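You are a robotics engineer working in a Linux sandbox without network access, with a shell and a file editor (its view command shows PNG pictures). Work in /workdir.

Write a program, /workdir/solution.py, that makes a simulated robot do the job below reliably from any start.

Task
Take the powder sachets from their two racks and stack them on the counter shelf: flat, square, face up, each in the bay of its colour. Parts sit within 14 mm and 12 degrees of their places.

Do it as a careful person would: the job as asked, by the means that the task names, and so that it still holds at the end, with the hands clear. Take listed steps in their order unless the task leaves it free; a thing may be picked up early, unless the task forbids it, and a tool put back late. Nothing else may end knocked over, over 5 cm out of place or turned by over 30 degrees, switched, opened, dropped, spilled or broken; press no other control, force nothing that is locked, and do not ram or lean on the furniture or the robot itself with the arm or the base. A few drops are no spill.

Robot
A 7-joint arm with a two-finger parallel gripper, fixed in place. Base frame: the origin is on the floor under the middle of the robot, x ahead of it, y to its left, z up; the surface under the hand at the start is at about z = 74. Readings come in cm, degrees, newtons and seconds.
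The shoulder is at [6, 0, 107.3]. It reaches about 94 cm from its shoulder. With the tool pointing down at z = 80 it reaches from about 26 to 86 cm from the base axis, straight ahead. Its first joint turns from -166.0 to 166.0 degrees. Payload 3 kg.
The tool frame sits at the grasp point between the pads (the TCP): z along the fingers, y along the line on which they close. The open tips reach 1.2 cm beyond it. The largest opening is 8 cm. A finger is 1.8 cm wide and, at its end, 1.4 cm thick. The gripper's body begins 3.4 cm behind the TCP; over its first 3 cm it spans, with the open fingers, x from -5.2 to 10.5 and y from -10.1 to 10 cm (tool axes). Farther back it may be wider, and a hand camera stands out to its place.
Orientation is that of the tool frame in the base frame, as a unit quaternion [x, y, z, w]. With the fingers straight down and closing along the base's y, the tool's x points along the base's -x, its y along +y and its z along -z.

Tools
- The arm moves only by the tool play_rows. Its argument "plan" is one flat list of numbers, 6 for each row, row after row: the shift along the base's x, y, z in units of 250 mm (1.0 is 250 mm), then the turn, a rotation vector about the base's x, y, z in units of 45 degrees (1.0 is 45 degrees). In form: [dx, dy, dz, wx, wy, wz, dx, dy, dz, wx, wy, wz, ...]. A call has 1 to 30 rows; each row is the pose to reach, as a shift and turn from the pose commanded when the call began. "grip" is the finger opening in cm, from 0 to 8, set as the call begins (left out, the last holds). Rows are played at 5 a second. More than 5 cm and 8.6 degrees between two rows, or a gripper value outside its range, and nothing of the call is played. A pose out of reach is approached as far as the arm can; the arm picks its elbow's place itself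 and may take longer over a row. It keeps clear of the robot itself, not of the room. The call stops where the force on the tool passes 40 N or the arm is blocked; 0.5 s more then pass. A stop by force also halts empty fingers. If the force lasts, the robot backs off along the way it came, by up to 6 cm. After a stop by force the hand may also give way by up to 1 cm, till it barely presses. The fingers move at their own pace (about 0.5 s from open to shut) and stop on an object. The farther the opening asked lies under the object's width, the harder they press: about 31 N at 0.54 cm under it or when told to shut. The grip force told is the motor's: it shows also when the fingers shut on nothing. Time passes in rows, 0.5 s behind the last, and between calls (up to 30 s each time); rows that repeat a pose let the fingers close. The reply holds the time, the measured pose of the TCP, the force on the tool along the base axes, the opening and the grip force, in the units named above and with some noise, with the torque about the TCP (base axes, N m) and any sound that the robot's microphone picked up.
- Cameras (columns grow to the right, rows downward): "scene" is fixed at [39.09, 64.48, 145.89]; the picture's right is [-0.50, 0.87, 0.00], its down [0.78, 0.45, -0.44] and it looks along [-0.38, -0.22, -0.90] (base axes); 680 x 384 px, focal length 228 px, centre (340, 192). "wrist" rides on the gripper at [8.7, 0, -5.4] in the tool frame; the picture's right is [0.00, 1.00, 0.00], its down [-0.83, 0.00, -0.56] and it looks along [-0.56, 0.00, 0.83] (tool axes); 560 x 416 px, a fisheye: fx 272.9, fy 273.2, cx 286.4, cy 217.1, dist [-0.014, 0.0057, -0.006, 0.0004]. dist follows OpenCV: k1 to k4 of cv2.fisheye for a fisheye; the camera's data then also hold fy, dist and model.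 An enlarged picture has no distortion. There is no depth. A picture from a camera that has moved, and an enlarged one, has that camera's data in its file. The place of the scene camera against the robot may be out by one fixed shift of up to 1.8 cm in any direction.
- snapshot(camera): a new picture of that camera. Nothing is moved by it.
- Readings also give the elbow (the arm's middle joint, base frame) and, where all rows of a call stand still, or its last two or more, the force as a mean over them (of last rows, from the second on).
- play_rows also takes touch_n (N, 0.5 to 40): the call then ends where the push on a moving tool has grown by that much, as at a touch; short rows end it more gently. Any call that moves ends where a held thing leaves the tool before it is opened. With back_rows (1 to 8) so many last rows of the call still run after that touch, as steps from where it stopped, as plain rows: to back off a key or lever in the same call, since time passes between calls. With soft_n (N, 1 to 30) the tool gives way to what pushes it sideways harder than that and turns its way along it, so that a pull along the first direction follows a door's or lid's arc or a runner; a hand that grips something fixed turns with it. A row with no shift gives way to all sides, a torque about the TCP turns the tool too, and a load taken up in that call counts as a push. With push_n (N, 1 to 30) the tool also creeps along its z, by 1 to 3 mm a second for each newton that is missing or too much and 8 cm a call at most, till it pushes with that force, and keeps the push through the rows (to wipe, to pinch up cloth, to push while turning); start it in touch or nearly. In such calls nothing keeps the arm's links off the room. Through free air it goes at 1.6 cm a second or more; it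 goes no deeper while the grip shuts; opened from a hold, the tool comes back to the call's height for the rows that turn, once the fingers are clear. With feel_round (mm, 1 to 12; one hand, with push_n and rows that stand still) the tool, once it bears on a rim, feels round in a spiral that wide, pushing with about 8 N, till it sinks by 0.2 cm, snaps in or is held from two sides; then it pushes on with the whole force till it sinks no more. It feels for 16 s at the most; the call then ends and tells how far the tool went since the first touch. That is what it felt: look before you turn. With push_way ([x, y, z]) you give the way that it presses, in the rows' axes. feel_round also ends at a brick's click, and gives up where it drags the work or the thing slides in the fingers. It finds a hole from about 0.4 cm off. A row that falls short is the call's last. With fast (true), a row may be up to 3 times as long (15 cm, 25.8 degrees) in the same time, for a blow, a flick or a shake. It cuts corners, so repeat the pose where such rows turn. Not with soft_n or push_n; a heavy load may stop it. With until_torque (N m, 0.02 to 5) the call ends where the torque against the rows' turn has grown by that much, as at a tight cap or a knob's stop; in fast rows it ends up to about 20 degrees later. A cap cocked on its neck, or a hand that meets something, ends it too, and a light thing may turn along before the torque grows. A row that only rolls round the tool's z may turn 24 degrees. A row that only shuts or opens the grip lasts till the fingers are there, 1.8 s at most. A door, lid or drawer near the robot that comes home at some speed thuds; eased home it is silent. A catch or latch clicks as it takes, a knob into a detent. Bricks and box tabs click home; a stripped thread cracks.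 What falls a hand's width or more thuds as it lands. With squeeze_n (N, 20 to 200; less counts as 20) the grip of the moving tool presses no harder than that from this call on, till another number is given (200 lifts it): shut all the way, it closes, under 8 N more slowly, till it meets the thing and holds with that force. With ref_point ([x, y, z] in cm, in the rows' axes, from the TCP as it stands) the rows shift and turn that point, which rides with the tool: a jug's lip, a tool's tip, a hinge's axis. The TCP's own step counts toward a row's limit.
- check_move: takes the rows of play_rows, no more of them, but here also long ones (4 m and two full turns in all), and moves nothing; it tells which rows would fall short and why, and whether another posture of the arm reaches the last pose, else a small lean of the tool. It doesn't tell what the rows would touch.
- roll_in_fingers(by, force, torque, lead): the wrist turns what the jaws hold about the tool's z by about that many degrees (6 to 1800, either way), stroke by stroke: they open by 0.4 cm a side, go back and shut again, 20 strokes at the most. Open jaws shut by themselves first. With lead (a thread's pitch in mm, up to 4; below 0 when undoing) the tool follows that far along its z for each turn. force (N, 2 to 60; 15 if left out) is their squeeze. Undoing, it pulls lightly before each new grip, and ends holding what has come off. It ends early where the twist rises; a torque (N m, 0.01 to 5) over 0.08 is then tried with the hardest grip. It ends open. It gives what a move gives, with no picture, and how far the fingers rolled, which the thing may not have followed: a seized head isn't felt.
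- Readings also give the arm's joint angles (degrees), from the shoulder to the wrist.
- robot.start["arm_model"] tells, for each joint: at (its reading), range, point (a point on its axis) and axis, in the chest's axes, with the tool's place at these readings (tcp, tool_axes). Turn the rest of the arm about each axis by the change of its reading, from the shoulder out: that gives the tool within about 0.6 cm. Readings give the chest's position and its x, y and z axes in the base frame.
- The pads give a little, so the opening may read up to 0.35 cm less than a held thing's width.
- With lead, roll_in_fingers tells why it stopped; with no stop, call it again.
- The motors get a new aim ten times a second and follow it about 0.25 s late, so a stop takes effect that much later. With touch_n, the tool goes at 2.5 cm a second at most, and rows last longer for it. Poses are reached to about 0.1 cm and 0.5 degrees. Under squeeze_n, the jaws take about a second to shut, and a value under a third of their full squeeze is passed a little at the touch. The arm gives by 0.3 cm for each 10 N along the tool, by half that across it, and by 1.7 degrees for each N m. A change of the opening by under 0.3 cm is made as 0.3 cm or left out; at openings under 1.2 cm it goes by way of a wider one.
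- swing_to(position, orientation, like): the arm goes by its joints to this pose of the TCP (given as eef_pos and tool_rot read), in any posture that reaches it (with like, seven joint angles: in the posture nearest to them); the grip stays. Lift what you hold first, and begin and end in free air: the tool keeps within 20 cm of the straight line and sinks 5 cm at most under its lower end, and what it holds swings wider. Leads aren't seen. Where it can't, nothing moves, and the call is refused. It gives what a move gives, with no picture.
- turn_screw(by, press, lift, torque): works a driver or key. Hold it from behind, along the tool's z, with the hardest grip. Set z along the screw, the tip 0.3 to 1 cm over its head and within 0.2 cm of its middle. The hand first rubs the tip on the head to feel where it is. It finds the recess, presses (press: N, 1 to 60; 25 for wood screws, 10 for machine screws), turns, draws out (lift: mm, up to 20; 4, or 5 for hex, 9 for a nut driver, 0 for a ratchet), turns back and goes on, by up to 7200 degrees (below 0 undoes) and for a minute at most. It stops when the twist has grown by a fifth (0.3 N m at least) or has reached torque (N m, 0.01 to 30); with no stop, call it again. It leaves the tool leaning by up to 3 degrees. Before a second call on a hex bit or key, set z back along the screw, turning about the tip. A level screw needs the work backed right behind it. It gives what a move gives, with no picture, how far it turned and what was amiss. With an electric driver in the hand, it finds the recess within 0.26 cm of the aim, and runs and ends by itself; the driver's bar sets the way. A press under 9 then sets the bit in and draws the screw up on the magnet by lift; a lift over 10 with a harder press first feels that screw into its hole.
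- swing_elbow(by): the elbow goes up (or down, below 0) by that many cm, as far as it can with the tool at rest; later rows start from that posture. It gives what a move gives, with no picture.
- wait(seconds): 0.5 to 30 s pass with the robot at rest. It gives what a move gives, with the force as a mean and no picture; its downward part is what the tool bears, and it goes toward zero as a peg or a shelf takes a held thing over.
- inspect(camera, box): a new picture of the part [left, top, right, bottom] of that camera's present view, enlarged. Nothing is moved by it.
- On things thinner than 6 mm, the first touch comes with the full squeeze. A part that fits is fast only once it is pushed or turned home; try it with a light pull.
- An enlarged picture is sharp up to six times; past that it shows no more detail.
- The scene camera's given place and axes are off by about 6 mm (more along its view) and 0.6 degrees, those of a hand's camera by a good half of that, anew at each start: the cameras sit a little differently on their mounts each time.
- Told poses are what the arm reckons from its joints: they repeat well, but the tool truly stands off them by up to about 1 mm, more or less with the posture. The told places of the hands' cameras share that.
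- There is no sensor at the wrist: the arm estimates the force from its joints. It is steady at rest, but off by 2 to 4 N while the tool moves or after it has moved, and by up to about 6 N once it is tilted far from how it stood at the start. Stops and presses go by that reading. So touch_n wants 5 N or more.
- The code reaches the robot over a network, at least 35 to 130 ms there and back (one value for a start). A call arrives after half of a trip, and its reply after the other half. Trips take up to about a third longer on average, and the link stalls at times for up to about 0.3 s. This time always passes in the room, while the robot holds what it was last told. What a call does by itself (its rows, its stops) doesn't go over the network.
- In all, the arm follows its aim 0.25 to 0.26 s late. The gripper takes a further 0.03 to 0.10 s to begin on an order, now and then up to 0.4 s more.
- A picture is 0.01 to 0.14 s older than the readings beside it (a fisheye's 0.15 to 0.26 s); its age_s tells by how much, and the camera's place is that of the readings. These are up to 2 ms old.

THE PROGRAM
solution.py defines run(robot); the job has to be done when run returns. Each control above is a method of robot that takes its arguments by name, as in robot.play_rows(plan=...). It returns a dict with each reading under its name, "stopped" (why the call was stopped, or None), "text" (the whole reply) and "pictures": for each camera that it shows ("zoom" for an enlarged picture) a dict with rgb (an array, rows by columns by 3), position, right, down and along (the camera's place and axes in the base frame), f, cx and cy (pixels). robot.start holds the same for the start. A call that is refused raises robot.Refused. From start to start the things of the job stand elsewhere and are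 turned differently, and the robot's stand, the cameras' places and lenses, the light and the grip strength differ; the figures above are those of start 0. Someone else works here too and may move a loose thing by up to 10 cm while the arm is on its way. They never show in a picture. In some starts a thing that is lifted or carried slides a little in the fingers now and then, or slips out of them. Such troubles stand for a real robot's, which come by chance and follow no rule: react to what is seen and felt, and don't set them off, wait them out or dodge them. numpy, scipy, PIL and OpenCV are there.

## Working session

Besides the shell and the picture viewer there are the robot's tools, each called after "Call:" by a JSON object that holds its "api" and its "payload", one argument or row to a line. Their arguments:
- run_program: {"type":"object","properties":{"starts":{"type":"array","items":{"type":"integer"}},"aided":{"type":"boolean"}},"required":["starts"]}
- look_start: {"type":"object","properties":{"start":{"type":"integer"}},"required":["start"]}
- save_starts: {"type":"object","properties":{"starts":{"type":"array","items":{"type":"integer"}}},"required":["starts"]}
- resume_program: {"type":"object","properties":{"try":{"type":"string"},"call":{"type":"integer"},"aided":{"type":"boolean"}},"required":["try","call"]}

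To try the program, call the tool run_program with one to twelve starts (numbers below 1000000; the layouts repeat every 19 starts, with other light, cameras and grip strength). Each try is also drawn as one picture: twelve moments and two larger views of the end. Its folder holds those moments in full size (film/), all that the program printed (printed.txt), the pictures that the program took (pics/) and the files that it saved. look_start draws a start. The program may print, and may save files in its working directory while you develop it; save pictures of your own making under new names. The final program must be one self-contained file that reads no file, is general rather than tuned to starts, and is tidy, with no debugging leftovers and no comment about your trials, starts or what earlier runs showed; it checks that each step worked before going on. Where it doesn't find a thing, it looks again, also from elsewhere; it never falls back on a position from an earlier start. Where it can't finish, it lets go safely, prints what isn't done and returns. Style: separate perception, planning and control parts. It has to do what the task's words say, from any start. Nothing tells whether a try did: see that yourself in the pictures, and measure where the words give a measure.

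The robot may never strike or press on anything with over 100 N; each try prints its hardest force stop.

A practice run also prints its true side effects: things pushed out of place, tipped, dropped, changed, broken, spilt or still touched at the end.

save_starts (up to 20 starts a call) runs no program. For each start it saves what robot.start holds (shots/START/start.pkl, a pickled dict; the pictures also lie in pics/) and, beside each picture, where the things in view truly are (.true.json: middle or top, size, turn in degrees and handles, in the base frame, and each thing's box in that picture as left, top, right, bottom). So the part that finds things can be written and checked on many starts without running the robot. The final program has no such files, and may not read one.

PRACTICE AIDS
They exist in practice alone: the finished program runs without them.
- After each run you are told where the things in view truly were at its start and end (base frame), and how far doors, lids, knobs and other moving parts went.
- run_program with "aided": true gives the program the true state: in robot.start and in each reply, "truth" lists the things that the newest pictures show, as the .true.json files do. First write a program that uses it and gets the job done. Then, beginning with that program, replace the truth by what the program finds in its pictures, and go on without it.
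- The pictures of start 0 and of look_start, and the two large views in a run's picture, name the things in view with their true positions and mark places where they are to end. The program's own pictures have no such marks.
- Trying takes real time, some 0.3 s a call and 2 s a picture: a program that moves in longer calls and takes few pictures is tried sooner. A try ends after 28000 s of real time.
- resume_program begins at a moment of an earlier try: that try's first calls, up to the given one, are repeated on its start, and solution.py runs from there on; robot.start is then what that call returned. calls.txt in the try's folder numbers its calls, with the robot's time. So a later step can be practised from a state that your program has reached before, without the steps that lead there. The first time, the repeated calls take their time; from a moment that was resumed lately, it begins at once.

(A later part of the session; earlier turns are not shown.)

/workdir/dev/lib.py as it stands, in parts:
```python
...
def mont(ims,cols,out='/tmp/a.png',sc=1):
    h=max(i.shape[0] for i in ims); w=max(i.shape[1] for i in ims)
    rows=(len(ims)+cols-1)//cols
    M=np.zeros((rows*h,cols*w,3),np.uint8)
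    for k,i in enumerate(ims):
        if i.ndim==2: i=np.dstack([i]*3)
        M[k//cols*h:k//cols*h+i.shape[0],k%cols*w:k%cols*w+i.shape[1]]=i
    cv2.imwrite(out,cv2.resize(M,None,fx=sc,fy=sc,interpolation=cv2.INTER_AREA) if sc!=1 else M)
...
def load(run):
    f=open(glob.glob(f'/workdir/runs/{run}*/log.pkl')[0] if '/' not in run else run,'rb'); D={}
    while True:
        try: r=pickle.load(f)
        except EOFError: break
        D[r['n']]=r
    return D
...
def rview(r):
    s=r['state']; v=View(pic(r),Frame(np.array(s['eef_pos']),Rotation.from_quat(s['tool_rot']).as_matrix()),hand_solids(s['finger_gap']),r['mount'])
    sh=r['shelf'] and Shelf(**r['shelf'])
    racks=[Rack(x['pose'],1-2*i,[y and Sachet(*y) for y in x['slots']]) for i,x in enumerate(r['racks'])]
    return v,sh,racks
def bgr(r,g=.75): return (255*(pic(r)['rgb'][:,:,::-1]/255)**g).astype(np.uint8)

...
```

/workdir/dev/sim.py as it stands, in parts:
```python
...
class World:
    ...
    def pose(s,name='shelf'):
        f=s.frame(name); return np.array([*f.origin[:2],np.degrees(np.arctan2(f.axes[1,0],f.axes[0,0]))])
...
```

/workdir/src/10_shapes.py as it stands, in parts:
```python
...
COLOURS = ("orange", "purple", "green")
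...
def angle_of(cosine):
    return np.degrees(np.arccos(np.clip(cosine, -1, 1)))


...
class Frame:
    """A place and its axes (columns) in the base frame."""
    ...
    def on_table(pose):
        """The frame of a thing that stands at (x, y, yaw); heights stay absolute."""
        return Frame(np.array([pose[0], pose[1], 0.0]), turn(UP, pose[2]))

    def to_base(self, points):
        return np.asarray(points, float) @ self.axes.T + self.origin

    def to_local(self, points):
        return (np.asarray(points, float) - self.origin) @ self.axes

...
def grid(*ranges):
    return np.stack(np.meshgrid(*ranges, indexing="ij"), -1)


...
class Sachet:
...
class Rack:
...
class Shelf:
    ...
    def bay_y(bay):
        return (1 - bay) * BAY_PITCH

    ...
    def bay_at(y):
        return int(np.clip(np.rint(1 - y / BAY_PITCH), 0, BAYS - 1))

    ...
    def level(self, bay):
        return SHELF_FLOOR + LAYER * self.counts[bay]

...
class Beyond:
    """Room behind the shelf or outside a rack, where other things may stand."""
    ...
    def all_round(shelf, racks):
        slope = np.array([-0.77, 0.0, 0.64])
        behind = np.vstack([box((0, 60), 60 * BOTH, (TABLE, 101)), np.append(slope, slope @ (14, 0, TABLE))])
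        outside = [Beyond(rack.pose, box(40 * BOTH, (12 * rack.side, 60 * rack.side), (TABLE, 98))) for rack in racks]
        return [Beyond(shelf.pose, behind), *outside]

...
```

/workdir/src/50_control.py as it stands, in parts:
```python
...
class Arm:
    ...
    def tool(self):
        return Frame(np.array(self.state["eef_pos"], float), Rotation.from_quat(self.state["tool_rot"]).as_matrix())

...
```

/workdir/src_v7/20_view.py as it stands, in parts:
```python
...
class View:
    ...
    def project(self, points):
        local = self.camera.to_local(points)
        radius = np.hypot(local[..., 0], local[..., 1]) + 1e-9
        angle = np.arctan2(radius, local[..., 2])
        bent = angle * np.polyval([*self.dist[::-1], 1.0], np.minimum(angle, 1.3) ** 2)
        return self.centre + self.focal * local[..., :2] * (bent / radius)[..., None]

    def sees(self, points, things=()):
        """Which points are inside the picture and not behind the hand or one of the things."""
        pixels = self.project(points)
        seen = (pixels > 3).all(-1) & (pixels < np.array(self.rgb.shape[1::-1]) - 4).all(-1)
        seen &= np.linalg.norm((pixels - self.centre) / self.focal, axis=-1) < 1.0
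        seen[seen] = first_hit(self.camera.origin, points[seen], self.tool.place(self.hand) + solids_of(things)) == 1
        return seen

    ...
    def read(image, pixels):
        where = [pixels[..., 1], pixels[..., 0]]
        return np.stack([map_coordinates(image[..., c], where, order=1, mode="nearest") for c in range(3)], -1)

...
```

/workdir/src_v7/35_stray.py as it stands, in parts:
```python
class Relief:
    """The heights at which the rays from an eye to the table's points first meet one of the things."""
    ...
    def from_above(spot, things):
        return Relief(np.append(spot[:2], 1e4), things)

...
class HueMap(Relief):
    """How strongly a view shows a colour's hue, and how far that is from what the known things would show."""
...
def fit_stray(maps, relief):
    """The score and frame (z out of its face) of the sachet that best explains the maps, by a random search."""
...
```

View /workdir/runs/056_start3/film.png

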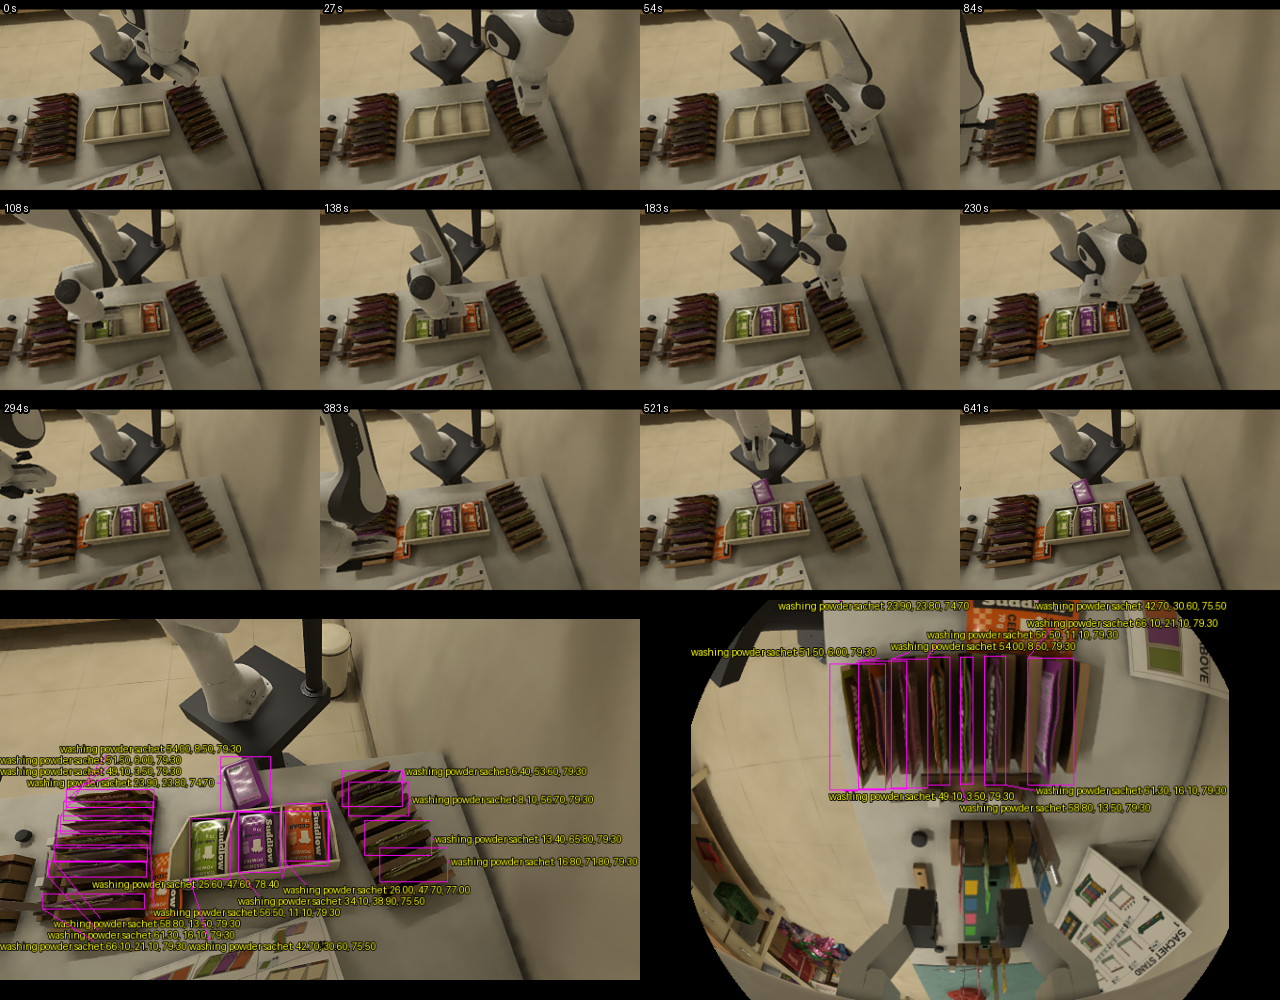

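```bash
cd /workdir; cat > dev/v1.py <<'EOF'
# show the views of one fit: v1.py RUN_startS K   (K-th fit_stray line; lists them without K)
exec(open('/workdir/dev/lib.py').read())
import re
def fits(run):
    out=[]; pics=[]; col=None
    for l in open(f'/workdir/runs/{run}/out.txt'):
        m=re.match(r'\s+#(\d+) pic',l)
        if m: pics.append(int(m[1]))
        if l.startswith('DROP'): col=l.split()[1]; d=l.strip()
        if l.startswith('fit_stray'): out.append((col,pics[-int(l.split()[1]):],l.strip()))
    return out
if __name__=='__main__':
    run=sys.argv[1]; Fs=fits(run)
    if len(sys.argv)<3:
        for i,f in enumerate(Fs): print(i,f[0],f[1][-1],f[2][10:17],f[2].split(']',1)[1])
    else:
        ims=[]
        for a in sys.argv[1:]:
            if 'start' in a: run=a; Fs=fits(run); D=load(f'/workdir/runs/{run}/log.pkl')
            else: ims+=[bgr(D[n])[:330,80:500] for n in Fs[int(a)][1]]
        mont(ims,4)
EOF
python3 dev/v1.py 056_start14 | sed -n '5,16p'; python3 dev/v1.py 056_start8 | tail -7;  python3 dev/v1.py 056_start1 | tail -6; python3 dev/v1.py 056_start11 | tail -7
```

```text
4 orange 208 4 0.088  [-2.84 34.44 84.25] 83.385 61.776 down
5 orange 279 4 0.381  [-0.07 -0.24 76.99] 0.264 0.608 up
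6 purple 399 4 0.217  [  7.85 -23.97  77.61] -13.416 43.024 up
7 purple 411 4 0.175  [  7.64 -24.19  77.48] -11.686 46.675 up
8 green 520 4 0.0 [  [  0.72 -53.79  81.61] -77.478 52.528 up
9 green 532 4 0.049  [11.72 -9.98 90.56] -31.669 75.339 up
10 green 544 4 0.0 [  [40.82 -1.17 81.88] -39.198 54.113 down
11 green 556 4 0.053  [  2.37 -20.98  79.76] 2.582 81.62 down
12 green 589 4 0.087  [  0.14 -17.43  82.75] -0.105 87.433 up
13 green 614 4 0.083  [ -0.34 -11.22  77.89] 1.139 3.631 up
14 green 626 4 0.12   [-8.65 -5.38 93.38] -0.332 88.971 up
15 green 638 4 0.124  [  0.02 -17.09  83.15] 2.14 89.326 up
24 purple 611 4 0.316  [-18.77  -0.37  74.45] 20.125 0.786 down
25 green 669 4 0.0 [  [ -1.53 -56.93  83.43] -31.928 88.877 down
26 green 681 4 0.041  [10.47 -6.67 89.82] 2.834 75.594 down
27 green 693 4 0.0 [  [ 30.88 -25.53  80.82] -20.336 58.807 up
28 green 705 4 0.0 [  [ 29.31 -21.03  76.51] -87.442 10.394 down
29 green 717 4 0.058  [-13.46 -28.82  91.77] 3.06 75.348 up
30 green 729 4 0.0 [  [-20.7  -58.05  82.98] -52.988 63.964 down
12 green 564 4 0.284  [ 0.91 12.08 79.73] 0.37 0.931 down
13 green 591 4 0.024  [  4.28 -14.13  85.23] 83.943 62.543 up
14 green 603 4 0.083  [ 4.67 10.25 88.78] 89.537 86.615 down
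15 green 615 4 0.0 [  [ 6.66 49.7  83.78] 48.626 88.008 up
16 green 627 4 0.0 [  [ 26.19 -48.2   81.78] -20.035 79.212 down
17 green 639 4 0.009  [ 27.21 -14.19  83.22] -37.115 78.861 down
15 green 720 4 0.075  [ -3.04 -12.53  81.  ] 4.538 8.795 up
16 green 747 4 0.0 [  [ -1.43 -47.66  82.89] 60.866 74.477 down
17 green 759 4 0.046  [10.79 -5.65 91.58] 7.21 79.222 down
18 green 771 4 0.031  [  5.36 -11.87  88.33] 7.707 77.657 up
19 green 783 4 0.051  [  3.68 -11.33  89.08] -64.022 82.408 down
20 green 795 4 0.0 [  [ 43.57 -12.34  78.79] 15.815 29.143 down
21 green 807 4 0.029  [ 6.13 -8.82 87.69] -1.308 86.888 up
```

```bash
cd /workdir; python3 dev/v1.py 056_start14 15 056_start8 25 056_start1 14
```

```text
(no output)
```

View /tmp/a.png

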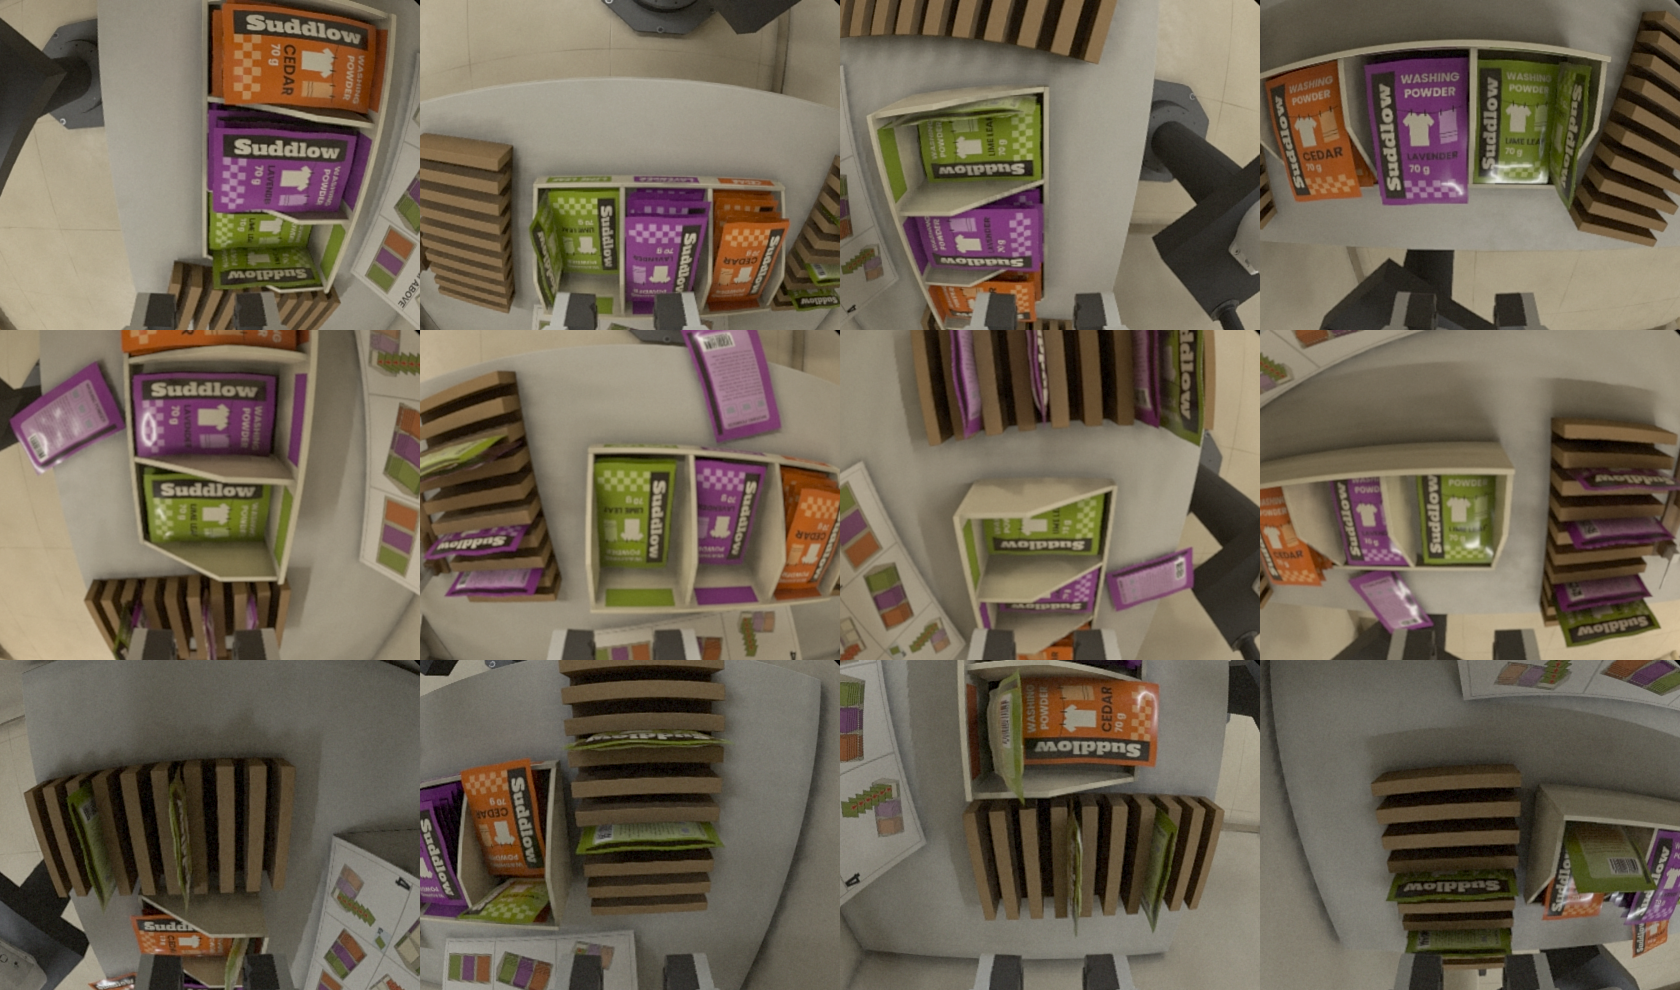

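```bash
cd /workdir; cat dev/falls.py | cut -c1-220; python3 dev/falls.py 009 | cut -c1-170; python3 dev/falls.py 021 | cut -c1-170; cat dev/mkset.py | cut -c1-240; ls /tmp/*.pkl
```

```text
exec(open('/workdir/dev/lib.py').read())
import re,os
for d in sorted(glob.glob('/workdir/runs/0*_start*')):
    if not os.path.exists(d+'/out.txt') or 'calibrate' not in open(d+'/out.txt').read() or d.split('/')[-1][:3]<sys.argv[1]: continue
    L=open(d+'/out.txt').read().split('\n'); F=None; cur=''; nt=0; ev=[]
    for i,l in enumerate(L):
        if l.startswith('calibrate'):
            p=[float(x) for x in re.search(r'\[(.*?)\]',l).group(1).split()]; F=Frame.on_table(p)
        if l.startswith('== transfer'): cur=l[16:].split(' drawn')[0]; nt+=1
        m=re.match(r'\s+#(\d+) (\w+) (\S+) \[(.*?)\] F .* g (\S+) (\S+) q',l)
        if m:
            g,f=float(m.group(5)),float(m.group(6)); held=0.5<g<1.6 and f>8
            if i and globals().get('was') and g<0.3:
                c=F.to_local(eval('['+m.group(4)+']'))
                if c[2]>92 or abs(c[1])<19: ev.append(f'#{m.group(1)} {m.group(2)} {cur} at {c.round(0)}')
                else: ev.append('lift')
            was=held
    print(d.split('/')[-1],nt,'; '.join(ev))
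011_start11 15 lift
011_start4 16 
011_start6 11 
012_start6 6 
013_start10 18 
013_start11 18 lift
013_start4 18 
013_start6 18 
013_start8 18 
013_start9 13 #158 swing right rack 3 0 [4, 0, 0] at [  4. -12. 100.]
014_start8 6 
015_start0 18 #210 play_ left rack 8 1 [6, 0, 0] at [-0. -2. 85.]
015_start11 18 
015_start12 18 #135 swing right rack 3 0 [4, 0, 0] at [  8.  -2. 100.]; lift
015_start14 18 
015_start16 18 
015_start9 13 #68 play_ left rack 6 0 [0, 0, 0] at [ 0. 10. 94.]
016_start13 6 
016_start15 8 
016_start3 10 
017_start17 5 
017_start3 4 
018_start1 11 #80 swing left rack 6 0 [0, 0, 0] at [ -5. -18.  95.]; #136 swing left rack 0 0 [0, 0, 0] at [ -4. -19.  95.]; #180 swing right rack 8 0 [0, 0, 0] at [ -5. 
018_start18 3 #106 swing left rack 4 0 [0, 0, 0] at [ -4. -16.  90.]; #159 swing right rack 8 0 [0, 0, 0] at [ -4. -17.  91.]
019_start1 8 
019_start18 15 
020_start10 4 
020_start12 8 
020_start15 4 
020_start2 3 lift
020_start4 4 
020_start6 8 
020_start7 7 
020_start8 8 
021_start19 8 
021_start20 18 lift
021_start21 18 #114 play_ right rack 8 0 [3, 0, 0] at [-0. 10. 96.]
021_start22 18 
021_start23 18 #103 play_ right rack 8 0 [3, 0, 0] at [ 1.  8. 96.]; #142 play_ right rack 3 0 [3, 0, 0] at [-1. -0. 96.]
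021_start24 13 
021_start25 18 
021_start26 18 
021_start27 18 
021_start28 18 #184 play_ left rack 8 1 [6, 0, 0] at [ 0. -2. 86.]; lift; lift
021_start29 18 lift
021_start30 18 
022_start0 4 
022_start1 5 
022_start2 4 
022_start3 3 
022_start4 2 
022_start5 5 lift
045_start0 12 #64 play_ right rack 6 2 [1, 0, 0] at [  0. -14.  89.]
045_start1 11 
045_start10 13 
045_start2 10 lift
045_start5 12 
045_start6 15 
045_start7 12 
045_start8 12 
046_start11 13 lift
046_start13 8 
046_start14 7 #525 play_ right rack 7 1 [1, 3, 1] at [  5. -12.  95.]
046_start3 11 
046_start4 12 
046_start9 12 
056_start1 14 
056_start11 17 lift
056_start14 15 #500 play_ right rack 0 2 [6, 6, 2] at [  3. -20.  94.]
056_start3 8 
056_start5 13 lift; lift
056_start8 12 
021_start19 8 
021_start20 18 lift
021_start21 18 #114 play_ right rack 8 0 [3, 0, 0] at [-0. 10. 96.]
021_start22 18 
021_start23 18 #103 play_ right rack 8 0 [3, 0, 0] at [ 1.  8. 96.]; #142 play_ right rack 3 0 [3, 0, 0] at [-1. -0. 96.]
021_start24 13 
021_start25 18 
021_start26 18 
021_start27 18 
021_start28 18 #184 play_ left rack 8 1 [6, 0, 0] at [ 0. -2. 86.]; lift; lift
021_start29 18 lift
021_start30 18 
022_start0 4 
022_start1 5 
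022_start2 4 
022_start3 3 
022_start4 2 
022_start5 5 lift
045_start0 12 #64 play_ right rack 6 2 [1, 0, 0] at [  0. -14.  89.]
045_start1 11 
045_start10 13 
045_start2 10 lift
045_start5 12 
045_start6 15 
045_start7 12 
045_start8 12 
046_start11 13 lift
046_start13 8 
046_start14 7 #525 play_ right rack 7 1 [1, 3, 1] at [  5. -12.  95.]
046_start3 11 
046_start4 12 
046_start9 12 
056_start1 14 
056_start11 17 lift
056_start14 15 #500 play_ right rack 0 2 [6, 6, 2] at [  3. -20.  94.]
056_start3 8 
056_start5 13 lift; lift
056_start8 12 
exec(open('/workdir/dev/lib.py').read())
import re,ast
S=[]
for d in sorted(glob.glob('/workdir/runs/019_start*')+glob.glob('/workdir/runs/020_start*')):
    D=load(d+'/log.pkl'); L=open(d+'/out.txt').read().split('\n')
    drops=[l for l in L if l.startswith('DROP')]; res=[l.split()[2:] for l in L if l.startswith('RESULT views')]
    for dl,(c,a,b) in zip(drops,res):
        R=[D[n] for n in D if int(a)<n<=int(b)]
        S.append(dict(run=d[14:],colour=c,R=R,drop=dl,spot=[float(x) for x in re.findall(r'\[(.*?)\]',dl)[1].split()]))
pickle.dump(S,open('/tmp/strays.pkl','wb'))
ims=[]
for i,s in enumerate(S):
    im=bgr(s['R'][0],.7)[70:416,40:520].copy(); cv2.putText(im,f"{i} {s['colour']}",(5,25),0,.9,(255,255,0),2); ims.append(im)
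mont(ims,6,sc=.55)
print(len(S))
/tmp/cal.pkl
/tmp/drop_L1_86_12.pkl
/tmp/drop_L1_86_20.pkl
/tmp/drop_L1_86_26.pkl
/tmp/drop_L1_88.4_12.pkl
/tmp/drop_L1_88.4_20.pkl
/tmp/drop_L1_88.4_26.pkl
/tmp/drop_L2.5_86_12.pkl
/tmp/drop_L2.5_86_20.pkl
/tmp/drop_L2.5_86_26.pkl
/tmp/drop_L2.5_88.4_12.pkl
/tmp/drop_L2.5_88.4_20.pkl
/tmp/drop_L2.5_88.4_26.pkl
/tmp/drop_L4_86_12.pkl
/tmp/drop_L4_86_20.pkl
/tmp/drop_L4_86_26.pkl
/tmp/drop_L4_88.4_12.pkl
/tmp/drop_L4_88.4_20.pkl
/tmp/drop_L4_88.4_26.pkl
/tmp/drop_R1_86_12.pkl
/tmp/drop_R1_86_20.pkl
/tmp/drop_R1_86_26.pkl
/tmp/drop_R2.5_86_12.pkl
/tmp/drop_R2.5_86_20.pkl
/tmp/drop_R2.5_86_26.pkl
/tmp/drop_R4_86_12.pkl
/tmp/drop_R4_86_20.pkl
/tmp/drop_R4_86_26.pkl
/tmp/drop_aligned.pkl
/tmp/drop_cross0.pkl
/tmp/drop_cross2.pkl
/tmp/drop_cross3.5.pkl
/tmp/drop_cross5.pkl
/tmp/drop_diag.pkl
/tmp/drop_diaglow.pkl
/tmp/drop_lane0.pkl
/tmp/drop_lane2.pkl
/tmp/drop_lane3.5.pkl
/tmp/drop_lane5.pkl
/tmp/rp.pkl
/tmp/strays.pkl
```

```bash
cd /workdir; cat dev/s2.py | cut -c1-260; sed -n 31,60p dev/sim.py | cut -c1-260
```

```text
exec(open('/workdir/dev/sim.py').read())
from collections import Counter
from multiprocessing import Pool
def kind(w,shelf,racks):
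    (x,y,z),yaw,slope,up=w.local(); f=w.frame('stray')
    if z<70: return 'floor'
    top=f.to_base(w.verts)[:,2].max()
    if x>9.2 and abs(y)<24 and (slope<30 or top<82): return 'behind'
    if slope>30: return 'steep'
    for r in racks:
        l=Frame.on_table(r.pose).to_local(f.origin)
        if abs(l[0])<17 and abs(l[1])<9.5 and z>79: return 'racktop'
    if abs(x)<3 and abs(y)<15 and abs(yaw)<25 and slope<15 and z<shelf.level(shelf.bay_at(y))+1.6: return 'bayflat'
    if z<75.2: return 'counter' if x<0 else 'behind'
    if z<77.6 and x<-9: return 'onlip'
    return 'tilted'
def state(rnd):
    """a random moment of a job"""
    lay=int(rnd.choice(list(LAYOUTS))); shelf,racks=scene(lay,(0,0,0)); order=[]
    for most,bays in ((1,(0,2,1)),(None,(0,1,2))):
        for bay in bays:
            pl=[(r,k) for r in sorted(racks,key=lambda r:-r.side*shelf.bay_y(bay)) for k in reversed(range(9)) if r.slots[k].colour==shelf.colours[bay] and all(o[0] is not r or o[1]!=k for o in order)]
            order+=[(r,k,bay) for r,k in pl[:most]]
    n=rnd.integers(18)
    for r,k,bay in order[:n]: r.slots[k]=None; shelf.counts[bay]+=1
    r,k,bay=order[n]; face=r.slots[k].facing; r.slots[k]=None
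    return shelf,racks,r,k,bay,face
def rows(poses,step=5.,spin=20.):
    P=[poses[0]]
    for g in poses[1:]:
        a=P[-1]; n=int(max(np.linalg.norm((g-a)[:3])/step,abs(g-a)[3]/spin))+1; P+=[a+(g-a)*(k+1)/n for k in range(n)]
    return np.array(P)
def trial(a):
    name,seed=a; rnd=np.random.default_rng(seed); shelf,racks,r,k,bay,face=state(rnd); F=Frame.on_table(shelf.pose)
    s=F.to_local(Frame.on_table(r.pose).to_base((r.slot_x(k),0,0))); ry=r.pose[2]-shelf.pose[2]
    # yaw of the face normal: ends at +90 (face toward +y) ; long axis is 90 from it
    y0=ry+(0 if face>0 else 180); P=rows(ROUTES[name](s[0],s[1],y0,shelf.bay_y(bay),shelf,bay,r.side)); out=[]
    w=World(shelf,racks,downward((30,0,130),0),lying(shelf,40,0,0),loose=1,nokin=1,mu=rnd.uniform(.25,.35),seed=seed,**EXTRA); q0=w.d.qpos.copy()
    b=w.m.body('stray'); a=w.m.jnt_qposadr[b.jntadr[0]]; v=w.m.jnt_dofadr[b.jntadr[0]]; N=4
    for t in (np.arange(N)+rnd.random(N))/N*(len(P)-1):
        i=int(t); p=P[i]+(P[i+1]-P[i])*(t-i); vel=(P[i+1]-P[i])*5*SPEED
        R=F.axes@turn(UP,p[3])@np.array([[0,0,1],[1,0,0],[0,1,0]])@turn(rnd.normal(0,1.,3),1)
        if len(p)>4: R=R@turn((1,0,0),p[4])
        w.d.qpos[:]=q0; w.d.qvel[:]=0; w.d.qpos[a:a+7]=(*F.to_base((p[0],p[1],p[2]+4.8))/100,*quat(R))
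        w.d.qvel[v:v+6]=(*(F.axes@vel[:3]/100),*(R.T@UP*np.radians(vel[3])+rnd.normal(0,.4,3)))
        mujoco.mj_step(w.m,w.d,700); out.append((kind(w,shelf,racks),(len(P)-1)*.2/N,p,w.local()))
    return out
SPEED=1; EXTRA={}
def end(y0,side=1): return y0+wrap(90-y0)-(360 if side<0 and y0>90 else 0)*np.sign(wrap(90-y0))
def A(*p): return [np.array(x,float) for x in p]
def report(names,n=150):
    with Pool(2) as pool:
        for name in names:
            R=[x for o in pool.map(trial,[(name,s) for s in range(n)]) for x in o]; C=Counter()
            for k,wt,*_ in R: C[k]+=wt/n
            print(f'{name:14s} T {sum(C.values()):.1f} bad {sum(C[k] for k in ("floor","behind","counter")):.2f} |',*[f'{k} {C[k]:.2f}' for k in ('floor','behind','counter','onlip','racktop','tilted','bayflat','steep')],flush=True)
            pickle.dump(R,open(f'/tmp/drop_{name}.pkl','wb'))
ROUTES={}
def route(name,f): ROUTES[name]=f
route('diag',lambda x,y,a,by,sh,b,sd:A((x,y,88.4,a),(0,by-3,88.4,end(a,sd))))
route('aligned',lambda x,y,a,by,sh,b,sd:A((x,y,88.4,a),(0,y-3*sd,88.4,end(a,sd)),(0,by-3,88.4,end(a,sd))))
route("R",lambda x,y,a,by,sh,b,sd,xl=2.5,z=86.4:A((x,y,z,a),(xl,y-3*sd,z,a),(xl,12*sd,z,end(a,sd)),(xl,by-1.5,z,end(a,sd)),(0,by-1.5,88,end(a,sd))))
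for xl in (1,2.5,4):
  for z in (86,88.4):
    for yt in (26,20,12):
      route(f'L{xl}_{z}_{yt}',lambda x,y,a,by,sh,b,sd,xl=xl,z=z,yt=yt:A((x,y,z,a),(xl,yt*sd,z,end(a,sd)),(xl,by-3,z,end(a,sd))))
      if z==86: route(f'R{xl}_{z}_{yt}',lambda x,y,a,by,sh,b,sd,xl=xl,z=z,yt=yt:A((x,y,z,a),(xl,y-3*sd,z,a),(xl,yt*sd,z,end(a,sd)),(xl,by-3,z,end(a,sd))))
if __name__=='__main__': report(sys.argv[1:] or list(ROUTES))
            for k in range(shelf.counts[b]):
                f=Frame(F.to_base((rnd.normal(0,.3),shelf.bay_y(b)-.6+rnd.normal(0,.15),74.8+.72+1.44*k)),F.axes)
                free=k>=shelf.counts[b]-P.get('loose',2); s.stack.append((b,k))
                if free: B.append(body(f'k{b}{k}',f,sach))
                else: sh+=sach.replace('type=',f'pos="{S(F.to_local(f.origin)/100)}" type=')
        B[1]=body('shelf',F,sh)
        B.append(body('stray',stray,sach))
        fing=''
        for i,sg in enumerate((1,-1)):
            g=gbox((-.85,.85),(0,sg*.3),(-.6,1.2),f'mass=".01" friction="{P["pad"]} .02" condim="4" contype="2" conaffinity="1"')
            g+=gbox((-.9,.9),(sg*.08,sg*1.4),(-.6,1.2),'mass=".02" friction=".1" contype="2" conaffinity="1"')+gbox((-1,1),(sg*.1,sg*2.5),(-3.4,-.6),'mass=".02" friction=".1" contype="2" conaffinity="1"')
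            fing+=f'<body name="f{i}" gravcomp="1"><joint name="f{i}" type="slide" axis="0 {sg} 0" range="0 .04" damping="40" armature=".3"/>{g}</body>'
        hand=gbox((-3.2,3.2),(-10.1,10.1),(-10,-3.4),'mass="1" friction=".1" contype="2" conaffinity="1"')+gbox((-5.2,11.3),(-1.8,1.8),(-10.7,-5.7),'mass=".1" friction=".1" contype="2" conaffinity="1"')+fing
        B.append(body('hand',tool,hand,extra='gravcomp="1"'))
        xml=f'''<mujoco><option timestep="{P['dt']}" cone="elliptic" impratio="{P['imp']}" integrator="implicitfast"/>
<default><geom solref="{P['tc']} {P['zeta']}" solimp=".95 .99 .001"/></default>
<asset><mesh name="s" vertex="{S(np.array(v)/100)}"/><mesh name="d" vertex="{S(np.array(dv)/100)}"/></asset>
<worldbody><geom type="plane" size="3 3 1"/>{''.join(B)}</worldbody>
<equality><joint joint1="f0" joint2="f1" solref=".004 1"/></equality>
<actuator><position joint="f0" kp="6000" forcerange="-35 35"/><position joint="f1" kp="6000" forcerange="-35 35"/></actuator></mujoco>'''
        s.m=mujoco.MjModel.from_xml_string(xml); s.d=mujoco.MjData(s.m); s.hb=s.m.body('hand').id
        a=s.m.jnt_dofadr[s.m.body('hand').jntadr[0]]; s.hv=slice(a,a+6); s.m.dof_armature[a:a+3]=3; s.m.dof_armature[a+3:a+6]=.1
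        s.m.dof_damping[a:a+3]=300; s.m.dof_damping[a+3:a+6]=3
        s.fq=[s.m.joint(f'f{i}').qposadr[0] for i in (0,1)]
        s.cmd=s.aim=tool; s.want=0 if held else 8; s.open=1.4 if held else 8; s.d.qpos[s.fq]=s.open/200; s.q=KIN.posture(tool)
        s.force=np.zeros(3); s.peak=0; s.watch=None; s.drop_at=None; s.n=0
        mujoco.mj_forward(s.m,s.d)
        if held:
            s.m.opt.gravity[2]=0; s.tick(tool,8); s.m.opt.gravity[2]=-9.81
        s.tick(tool,5); s.start=dict(START,**s.reading())
```

```bash
cd /workdir; cat > dev/v2.py <<'EOF'
exec(open('/workdir/dev/lib.py').read())
ims=[]
for d in sorted(glob.glob('/workdir/runs/021_start*'))[:12]:
    D=load(d+'/log.pkl'); N=sorted(D); r=next(D[n] for n in N if D[n]['shelf']); i=N.index(r['n'])
    sh=Shelf(**r['shelf']); F=Frame.on_table(sh.pose); rr=dict(D[N[i-1]],mount=r['mount']); v,_,_=rview(rr)
    xs=np.arange(-45,-5,.15); ys=np.arange(-25,25,.15); P=F.to_base(grid(xs[::-1],ys[::-1],[74.])[:,:,0])
    im=(255*(v.read(v.rgb,v.project(P))[:,:,::-1]/255)**.7).astype(np.uint8).copy(); im[~v.sees(P)]//=2
    for x in (-20,-25,-30): k=int((-5-x)/.15); im[k,:20]=(0,0,255)
    o=F.to_local((0,0,0)); cv2.putText(im,f'{d[-2:]} base {o[0]:.0f},{o[1]:.0f} yaw {sh.pose[2]:.0f}',(4,260),0,.55,(255,0,0),2); ims.append(im)
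mont(ims,4)
EOF
python3 dev/v2.py
```

```text
(no output)
```

View /tmp/a.png

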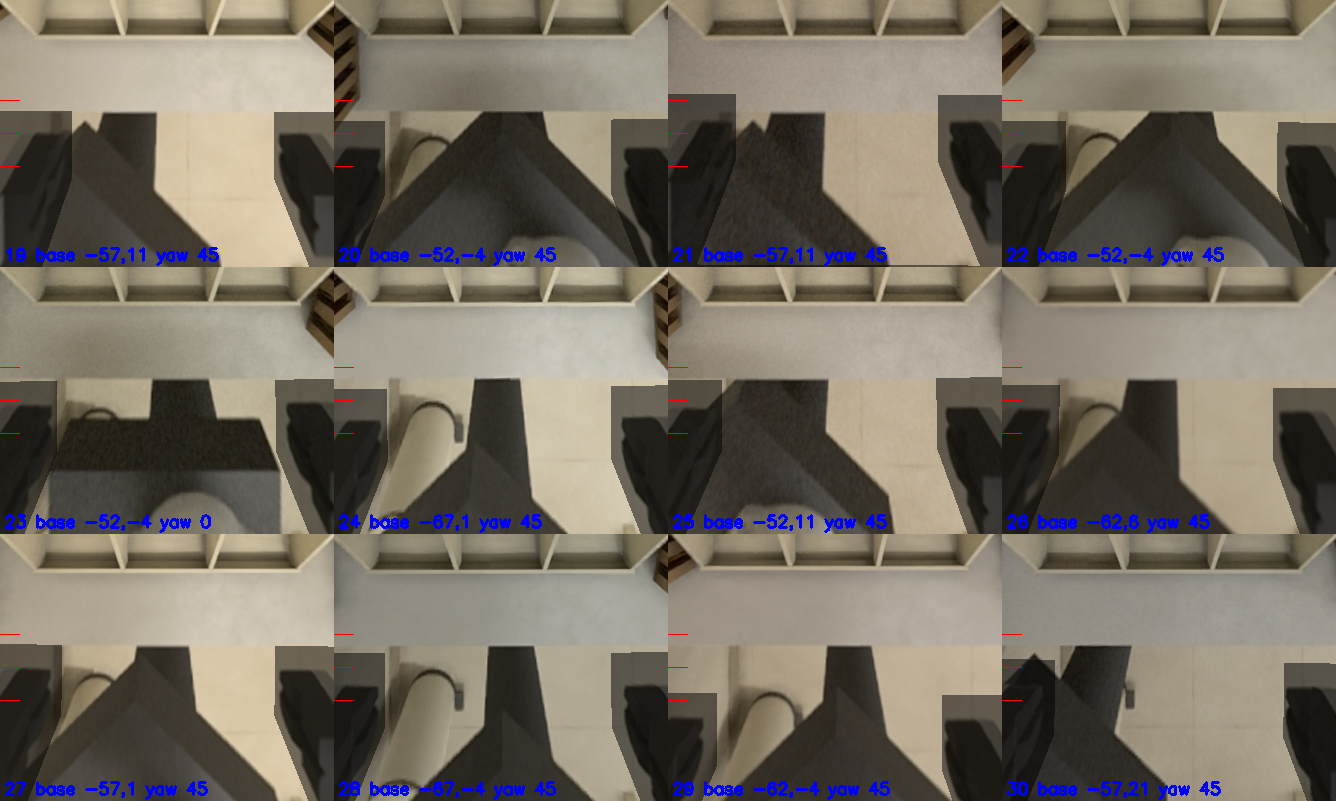

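```bash
cd /workdir; cat > dev/v3.py <<'EOF'
# test set: every looking phase (views between two manipulations) of the drop runs, with the truth
exec(open('/workdir/dev/lib.py').read())
import re
S=[]
for d in sorted(sum((glob.glob(f'/workdir/runs/{r}_start*') for r in sys.argv[1:]),[])):
    D=load(d+'/log.pkl'); pics=[]; cur=None; col=None; old=[]; seen=[]
    def close():
        global cur
        if cur and cur['rounds']: S.append(cur)
        cur=None
    for l in open(d+'/out.txt'):
        m=re.match(r'\s+#(\d+) pic',l)
        if m: pics.append(int(m[1]))
        if l.startswith('DROP'): close(); col=l.split()[1]
        if l.startswith(('plan_','RESULT','in_slot')): close()
        if l.startswith('fit_stray'):
            cur=cur or dict(run=d[14:],colour=col,rounds=[]); cur['rounds'].append([D[n] for n in pics[-int(l.split()[1]):]])
    close()
keep=[]
for s in S:
    R=[r for x in s['rounds'] for r in x]; v,sh,racks=rview(R[0]); F=Frame.on_table(sh.pose); C=[]
    for t in (t for r in R for t in r['truth'] if 'powder' in t['name']):
        c=np.array(t['centre']); l=F.to_local(c); b=sh.bay_at(l[1]); tilt=min(t['tilt'],180-t['tilt'])
        stacked=abs(l[0])<3 and abs(l[1]-sh.bay_y(b))<2 and l[2]<sh.level(b) and tilt<6
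        def slot(k):
            q=Frame.on_table(k.pose).to_local(c); i=int(round(q[0]/3.5+4)); return 0<=i<9 and abs(q[1])<3 and abs(q[2]-79.3)<.3 and tilt>80 and k.slots[i]
        if not stacked and not any(slot(k) for k in racks) and all(np.linalg.norm(c-x[0])>.6 for x in C): C.append((c,tilt,t['yaw']))
    s['cands']=C
    if not keep or keep[-1]['run']!=s['run'] or len(C)!=len(keep[-1]['cands']) or keep[-1]['colour']!=s['colour'] or any(np.linalg.norm(a[0]-b[0])>1.5 for a,b in zip(C,keep[-1]['cands'])): keep.append(s)
pickle.dump(keep,open('/tmp/phases.pkl','wb')); print(len(S),len(keep),sum(len(s['rounds']) for s in keep))
EOF
python3 dev/v3.py 045 046 056; nproc; cat > dev/v4.py <<'EOF'
exec(open('/workdir/dev/lib.py').read())
from multiprocessing import Pool
S=pickle.load(open('/tmp/phases.pkl','rb'))
if len(sys.argv)>2 and sys.argv[2]!='-': exec(open(sys.argv[2]).read())
ACC=int(sys.argv[1])
def one(i):
    s=S[i]; maps=[]; out=[]
    for R in s['rounds'][:4]:
        V=[rview(r) for r in R]; _,sh,racks=V[0]; things=[sh,*racks,*Beyond.all_round(sh,racks)]; F=Frame.on_table(sh.pose)
        spot=np.mean([v[0].tool.origin for v in V],0); maps=(maps if ACC else [])+[HueMap(v[0],things,s['colour']) for v in V]
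        sc,f=fit_stray(maps,bearers(spot,sh,racks) if 'bearers' in globals() else Relief.from_above(spot,[sh,*racks]))
        e=[(np.linalg.norm(f.origin-c[0]),abs(angle_of(abs(f.axes[2,2]))-c[1]),c) for c in s['cands']]; e=min(e,key=lambda x:x[0]) if e else (99,99,None)
        out.append((sc,e[0],e[1],F.to_local(f.origin),angle_of(abs(f.axes[2,2])),np.hypot(*(f.origin-spot)[:2]),f))
    return i,out,[(F.to_local(c[0]).round(0),c[1]) for c in s['cands']]
if __name__=='__main__':
    I=eval(sys.argv[3]) if len(sys.argv)>3 else range(len(S))
    with Pool(2) as p: R=p.map(one,I,1)
    pickle.dump(R,open('/tmp/v4.pkl','wb')); good=[]
    for i,out,c in R:
        ok=[o[1]<1.3 and o[2]<10 for o in out]; good+=[o[0] for o,k in zip(out,ok) if k]
        if not all(ok) or len(I)<25: print(i,S[i]['run'][1:].replace('_start',':'),S[i]['colour'][0],'|',*[f"{o[0]:.2f} "+(f'ok{o[1]:.1f}' if k else f"e{o[1]:.1f} {o[3].round(0).astype(int)} {o[4]:.0f}".replace('  ',' '))+' |' for o,k in zip(out,ok)],'T',*[f'{a.astype(int)} {b}'.replace('  ',' ') for a,b in c][:3])
    print('good',len(good),'of',sum(len(o) for _,o,_ in R),np.percentile(good,(0,5,25,50)))
EOF
export OMP_NUM_THREADS=1 OPENBLAS_NUM_THREADS=1; time python3 dev/v4.py 0 | cut -c1-220
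```

```text
159 96 198
2multiprocessing.pool.RemoteTraceback: 
"""
Traceback (most recent call last):
  File "/workdir/dev/v4.py", line 10, in one
    spot=np.mean([v[0].tool.origin for v in V],0); maps=(maps if ACC else [])+[HueMap(v[0],things,s['colour']) for v in V]
                                                                               ~~~~~~^^^^^^^^^^^^^^^^^^^^^^^^^
  File "<string>", line 677, in __init__
ValueError: tuple.index(x): x not in tuple
"""

The above exception was the direct cause of the following exception:

Traceback (most recent call last):
  File "/workdir/dev/v4.py", line 17, in <module>
    with Pool(2) as p: R=p.map(one,I,1)
                         ~~~~~^^^^^^^^^
ValueError: tuple.index(x): x not in tuple

real	9m13.682s
user	17m25.352s
sys	0m30.766s
```

```bash
cd /workdir; export OMP_NUM_THREADS=1 OPENBLAS_NUM_THREADS=1; python3 - <<'EOF'
exec(open('/workdir/dev/lib.py').read())
S=pickle.load(open('/tmp/phases.pkl','rb')); S=[s for s in S if s['colour'] in COLOURS]; pickle.dump(S,open('/tmp/phases.pkl','wb')); print(len(S))
import cProfile,pstats
s=S[-1]; V=[rview(r) for r in s['rounds'][0]]; _,sh,racks=V[0]; things=[sh,*racks,*Beyond.all_round(sh,racks)]
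t=time.time(); maps=[HueMap(v[0],things,s['colour']) for v in V]; print(time.time()-t); t=time.time(); r=Relief.from_above(V[0][0].tool.origin,[sh,*racks]); print(time.time()-t); t=time.time(); fit_stray(maps,r); print(time.time()-t)
EOF
cat > /tmp/cache.py <<'EOF'
exec(open('/workdir/dev/lib.py').read())
from multiprocessing import Pool
import os
S=pickle.load(open('/tmp/phases.pkl','rb')); os.makedirs('/tmp/hm',exist_ok=True)
def one(i):
    s=S[i]; out=[]
    for R in s['rounds'][:4]:
        V=[rview(r) for r in R]; _,sh,racks=V[0]; things=[sh,*racks,*Beyond.all_round(sh,racks)]
        maps=[HueMap(v[0],things,s['colour']) for v in V]
        for m in maps:
            m.table=np.zeros(len(m.table))
            for k in ('shown','surprise','height'): setattr(m,k,np.float32(getattr(m,k)))
        out.append((np.mean([v[0].tool.origin for v in V],0),[vars(m) for m in maps],vars(sh),[(r.pose,r.side,[x and (x.colour,x.facing) for x in r.slots]) for r in racks]))
    pickle.dump(out,open(f'/tmp/hm/{i}.pkl','wb'))
with Pool(2) as p: p.map(one,range(len(S)),1)
EOF
cp /tmp/cache.py dev/v5.py; df -h /tmp | tail -1; time python3 dev/v5.py; du -sh /tmp/hm
```

```text
95
2.6778147220611572
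0.4585611820220947
2.581045150756836
/dev/vda        252G  7.3G   74G   9% /
866M	/tmp/hm
real	4m37.887s
user	8m46.366s
sys	0m17.505s
```

```bash
cd /workdir; export OMP_NUM_THREADS=1 OPENBLAS_NUM_THREADS=1; python3 - <<'EOF'
t=open('/workdir/dev/v4.py').read()
a=t.index("    for R in s['rounds']"); b=t.index("        sc,f=fit_stray")
t=t[:a]+'''    for spot,M,sh,racks in pickle.load(open(f'/tmp/hm/{i}.pkl','rb')):
        sh=Shelf(**sh); racks=[Rack(p,sd,[y and Sachet(*y) for y in x]) for p,sd,x in racks]; F=Frame.on_table(sh.pose); maps=maps if ACC else []
        for m in M: h=HueMap.__new__(HueMap); h.__dict__=m; maps.append(h)
'''+t[b:]
t=t.replace("S=pickle.load(open('/tmp/phases.pkl','rb'))","S=[dict(s,rounds=0) for s in pickle.load(open('/tmp/phases.pkl','rb'))]")
t=t.replace("        if not all(ok) or len(I)<25:","        if c and not all(ok) or len(I)<25:")
open('/workdir/dev/v4.py','w').write(t)
EOF
time python3 dev/v4.py 0 | sed -E 's/\[ +/[/g; s/ +/ /g' | cut -c1-200
```

```text
2 45:0 p | 0.00 e26.1 [27 15 79] 39 | 0.05 e2.9 [5 1 85] 63 | 0.00 e32.2 [-11 -26 89] 60 | 0.08 e4.0 [8 2 86] 80 | T [6 1 83] 71
4 45:0 g | 0.00 e25.0 [0 -51 82] 90 | T [6 -26 79] 90
8 45:1 g | 0.02 e25.4 [4 -13 85] 27 | 0.10 ok0.7 | 0.02 e23.3 [1 -12 88] 88 | 0.02 e40.9 [23 -12 84] 79 | T [-17 3 75] 0 [-15 1 77] 6 [0 29 79] 90
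11 45:10 g | 0.00 e35.5 [37 -24 83] 85 | T [-10 0 77] 10 [-18 -2 75] 0 [2 -29 84] 90
14 45:2 p | 0.13 e45.8 [15 -12 75] 17 | 0.21 e46.0 [15 -12 76] 18 | T [-17 21 75] 0
17 45:2 g | 0.38 e0.4 [-13 -16 75] 11 | T [-18 22 75] 0 [-13 -16 75] 0
21 45:6 o | 0.00 e21.6 [-1 50 80] 47 | 0.00 e37.6 [12 3 80] 67 | 0.01 e24.0 [-1 11 84] 55 | T [-12 32 79] 90
29 45:7 p | 0.26 e23.0 [-4 1 80] 3 | T [-18 18 75] 0
31 45:7 g | 0.27 e4.1 [19 7 80] 39 | T [-18 17 75] 0 [17 7 76] 13
32 45:8 o | 0.01 e21.3 [4 -49 82] 77 | 0.02 e5.4 [-4 -25 86] 61 | 0.14 ok0.2 | 0.14 ok0.3 | T [-5 -30 83] 64
37 46:11 g | 0.05 e17.4 [6 19 94] 73 | 0.39 e9.8 [2 29 93] 81 | 0.58 ok0.4 | T [3 33 84] 36
38 46:11 g | 0.08 e7.9 [-3 -12 81] 26 | T [4 -11 82] 57
42 46:11 g | 0.15 e4.2 [0 -11 85] 35 | T [1 -15 85] 73
43 46:11 g | 0.15 e5.9 [0 -11 82] 28 | T [-2 -16 84] 83
44 46:11 g | 0.15 e5.0 [0 -11 82] 24 | T [-3 -16 84] 83 [-3 -11 78] 0
45 46:11 g | 0.13 e7.3 [1 -11 82] 19 | T [-4 -16 84] 84
46 46:13 o | 0.54 e9.3 [0 33 93] 82 | 0.45 ok0.2 | T [1 36 85] 0
47 46:13 p | 0.51 e61.3 [4 -25 90] 63 | 0.83 e63.7 [5 -27 85] 2 | T [1 36 85] 0
48 46:14 o | 0.05 e4.6 [3 34 89] 89 | 0.00 e35.4 [-1 69 80] 86 | 0.08 e6.4 [6 32 89] 77 | 0.00 e43.1 [45 26 80] 60 | T [3 34 84] 90
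49 46:14 p | 0.24 e8.0 [-3 28 88] 70 | 0.54 ok0.2 | T [1 32 82] 32 [3 35 82] 32
50 46:14 p | 0.37 e46.8 [1 -12 77] 1 | T [3 35 82] 32
54 46:3 g | 0.00 e21.3 [-8 22 90] 85 | 0.07 e6.8 [11 29 88] 83 | 0.12 ok0.8 | T [-20 10 75] 0 [9 34 84] 90
55 46:3 g | 0.13 e11.3 [1 26 88] 87 | 0.65 ok0.1 | T [-20 10 75] 0 [1 35 80] 0
57 46:4 o | 0.10 e7.8 [-1 -24 89] 78 | 0.20 ok0.4 | T [-2 -29 83] 61
58 46:4 o | 0.01 e46.9 [27 -2 79] 74 | 0.02 e46.5 [23 2 84] 87 | 0.02 e42.2 [22 -4 83] 87 | 0.00 e52.4 [26 7 83] 72 | T [-11 -29 79] 90
59 46:4 p | 0.06 e0.6 [-1 21 79] 76 | 0.02 e37.6 [25 -6 84] 75 | 0.02 e35.8 [21 -7 83] 71 | 0.09 e7.9 [-4 22 86] 71 | T [-1 21 79] 90 [-11 -29 79] 90
61 46:9 o | 0.23 e4.9 [-10 31 89] 56 | 0.55 ok0.1 | T [-9 33 85] 0
64 46:9 o | 0.25 e3.4 [-14 41 85] 36 | T [-12 41 83] 39
65 46:9 p | 0.40 e60.9 [-1 -12 77] 1 | T [-11 48 78] 24
66 46:9 g | 0.00 e67.8 [26 -9 81] 80 | 0.01 e63.4 [1 -13 85] 62 | 0.03 e67.6 [23 -10 83] 68 | 0.00 e83.5 [42 -17 80] 52 | T [-10 48 78] 24 [-40 -27 1] 0
73 56:1 g | 0.02 e26.5 [4 -14 85] 59 | 0.11 e8.7 [5 13 91] 83 | 0.00 e40.2 [8 53 83] 73 | 0.00 e72.5 [7 -60 82] 56 | T [6 12 82] 72
77 56:11 p | 0.06 e4.2 [0 2 78] 27 | T [0 -3 79] 52
80 56:11 g | 0.07 e9.2 [-3 -12 82] 19 | 0.04 e9.3 [9 -7 90] 82 | 0.05 e7.6 [3 -10 90] 84 | 0.03 e13.6 [-8 -13 82] 54 | T [6 -11 82] 70
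82 56:14 o | 0.08 e5.2 [-3 31 88] 79 | 0.00 e40.1 [-2 75 82] 60 | 0.00 e30.1 [26 39 78] 40 | T [-3 35 84] 69
85 56:14 g | 0.00 e25.6 [27 -15 80] 71 | 0.05 e21.6 [11 -7 92] 85 | 0.00 e41.8 [42 -8 78] 36 | 0.05 ok1.2 | T [3 -22 79] 90
86 56:14 g | 0.09 e3.2 [1 -17 83] 89 | T [0 -17 80] 90
90 56:5 p | 0.00 e57.6 [31 -23 83] 83 | 0.00 e33.1 [35 22 79] 33 | 0.00 e86.9 [4 -60 83] 89 | 0.00 e59.4 [-4 -31 91] 52 | T [2 27 79] 90
92 56:8 o | 0.03 e6.7 [10 -22 83] 90 | 0.00 e51.9 [36 18 83] 82 | 0.03 e33.9 [11 7 92] 84 | 0.09 ok0.6 | T [6 -24 79] 68
94 56:8 g | 0.00 e42.5 [29 -22 81] 78 | 0.04 e33.3 [10 -7 90] 86 | 0.00 e63.8 [44 -4 82] 80 | 0.00 e44.4 [26 -11 80] 75 | T [-19 0 75] 0 [-11 -35 84] 90
good 75 of 186 [0.05 0.1 0.18 0.25]
real	4m57.468s
user	8m48.701s
sys	0m51.942s
```

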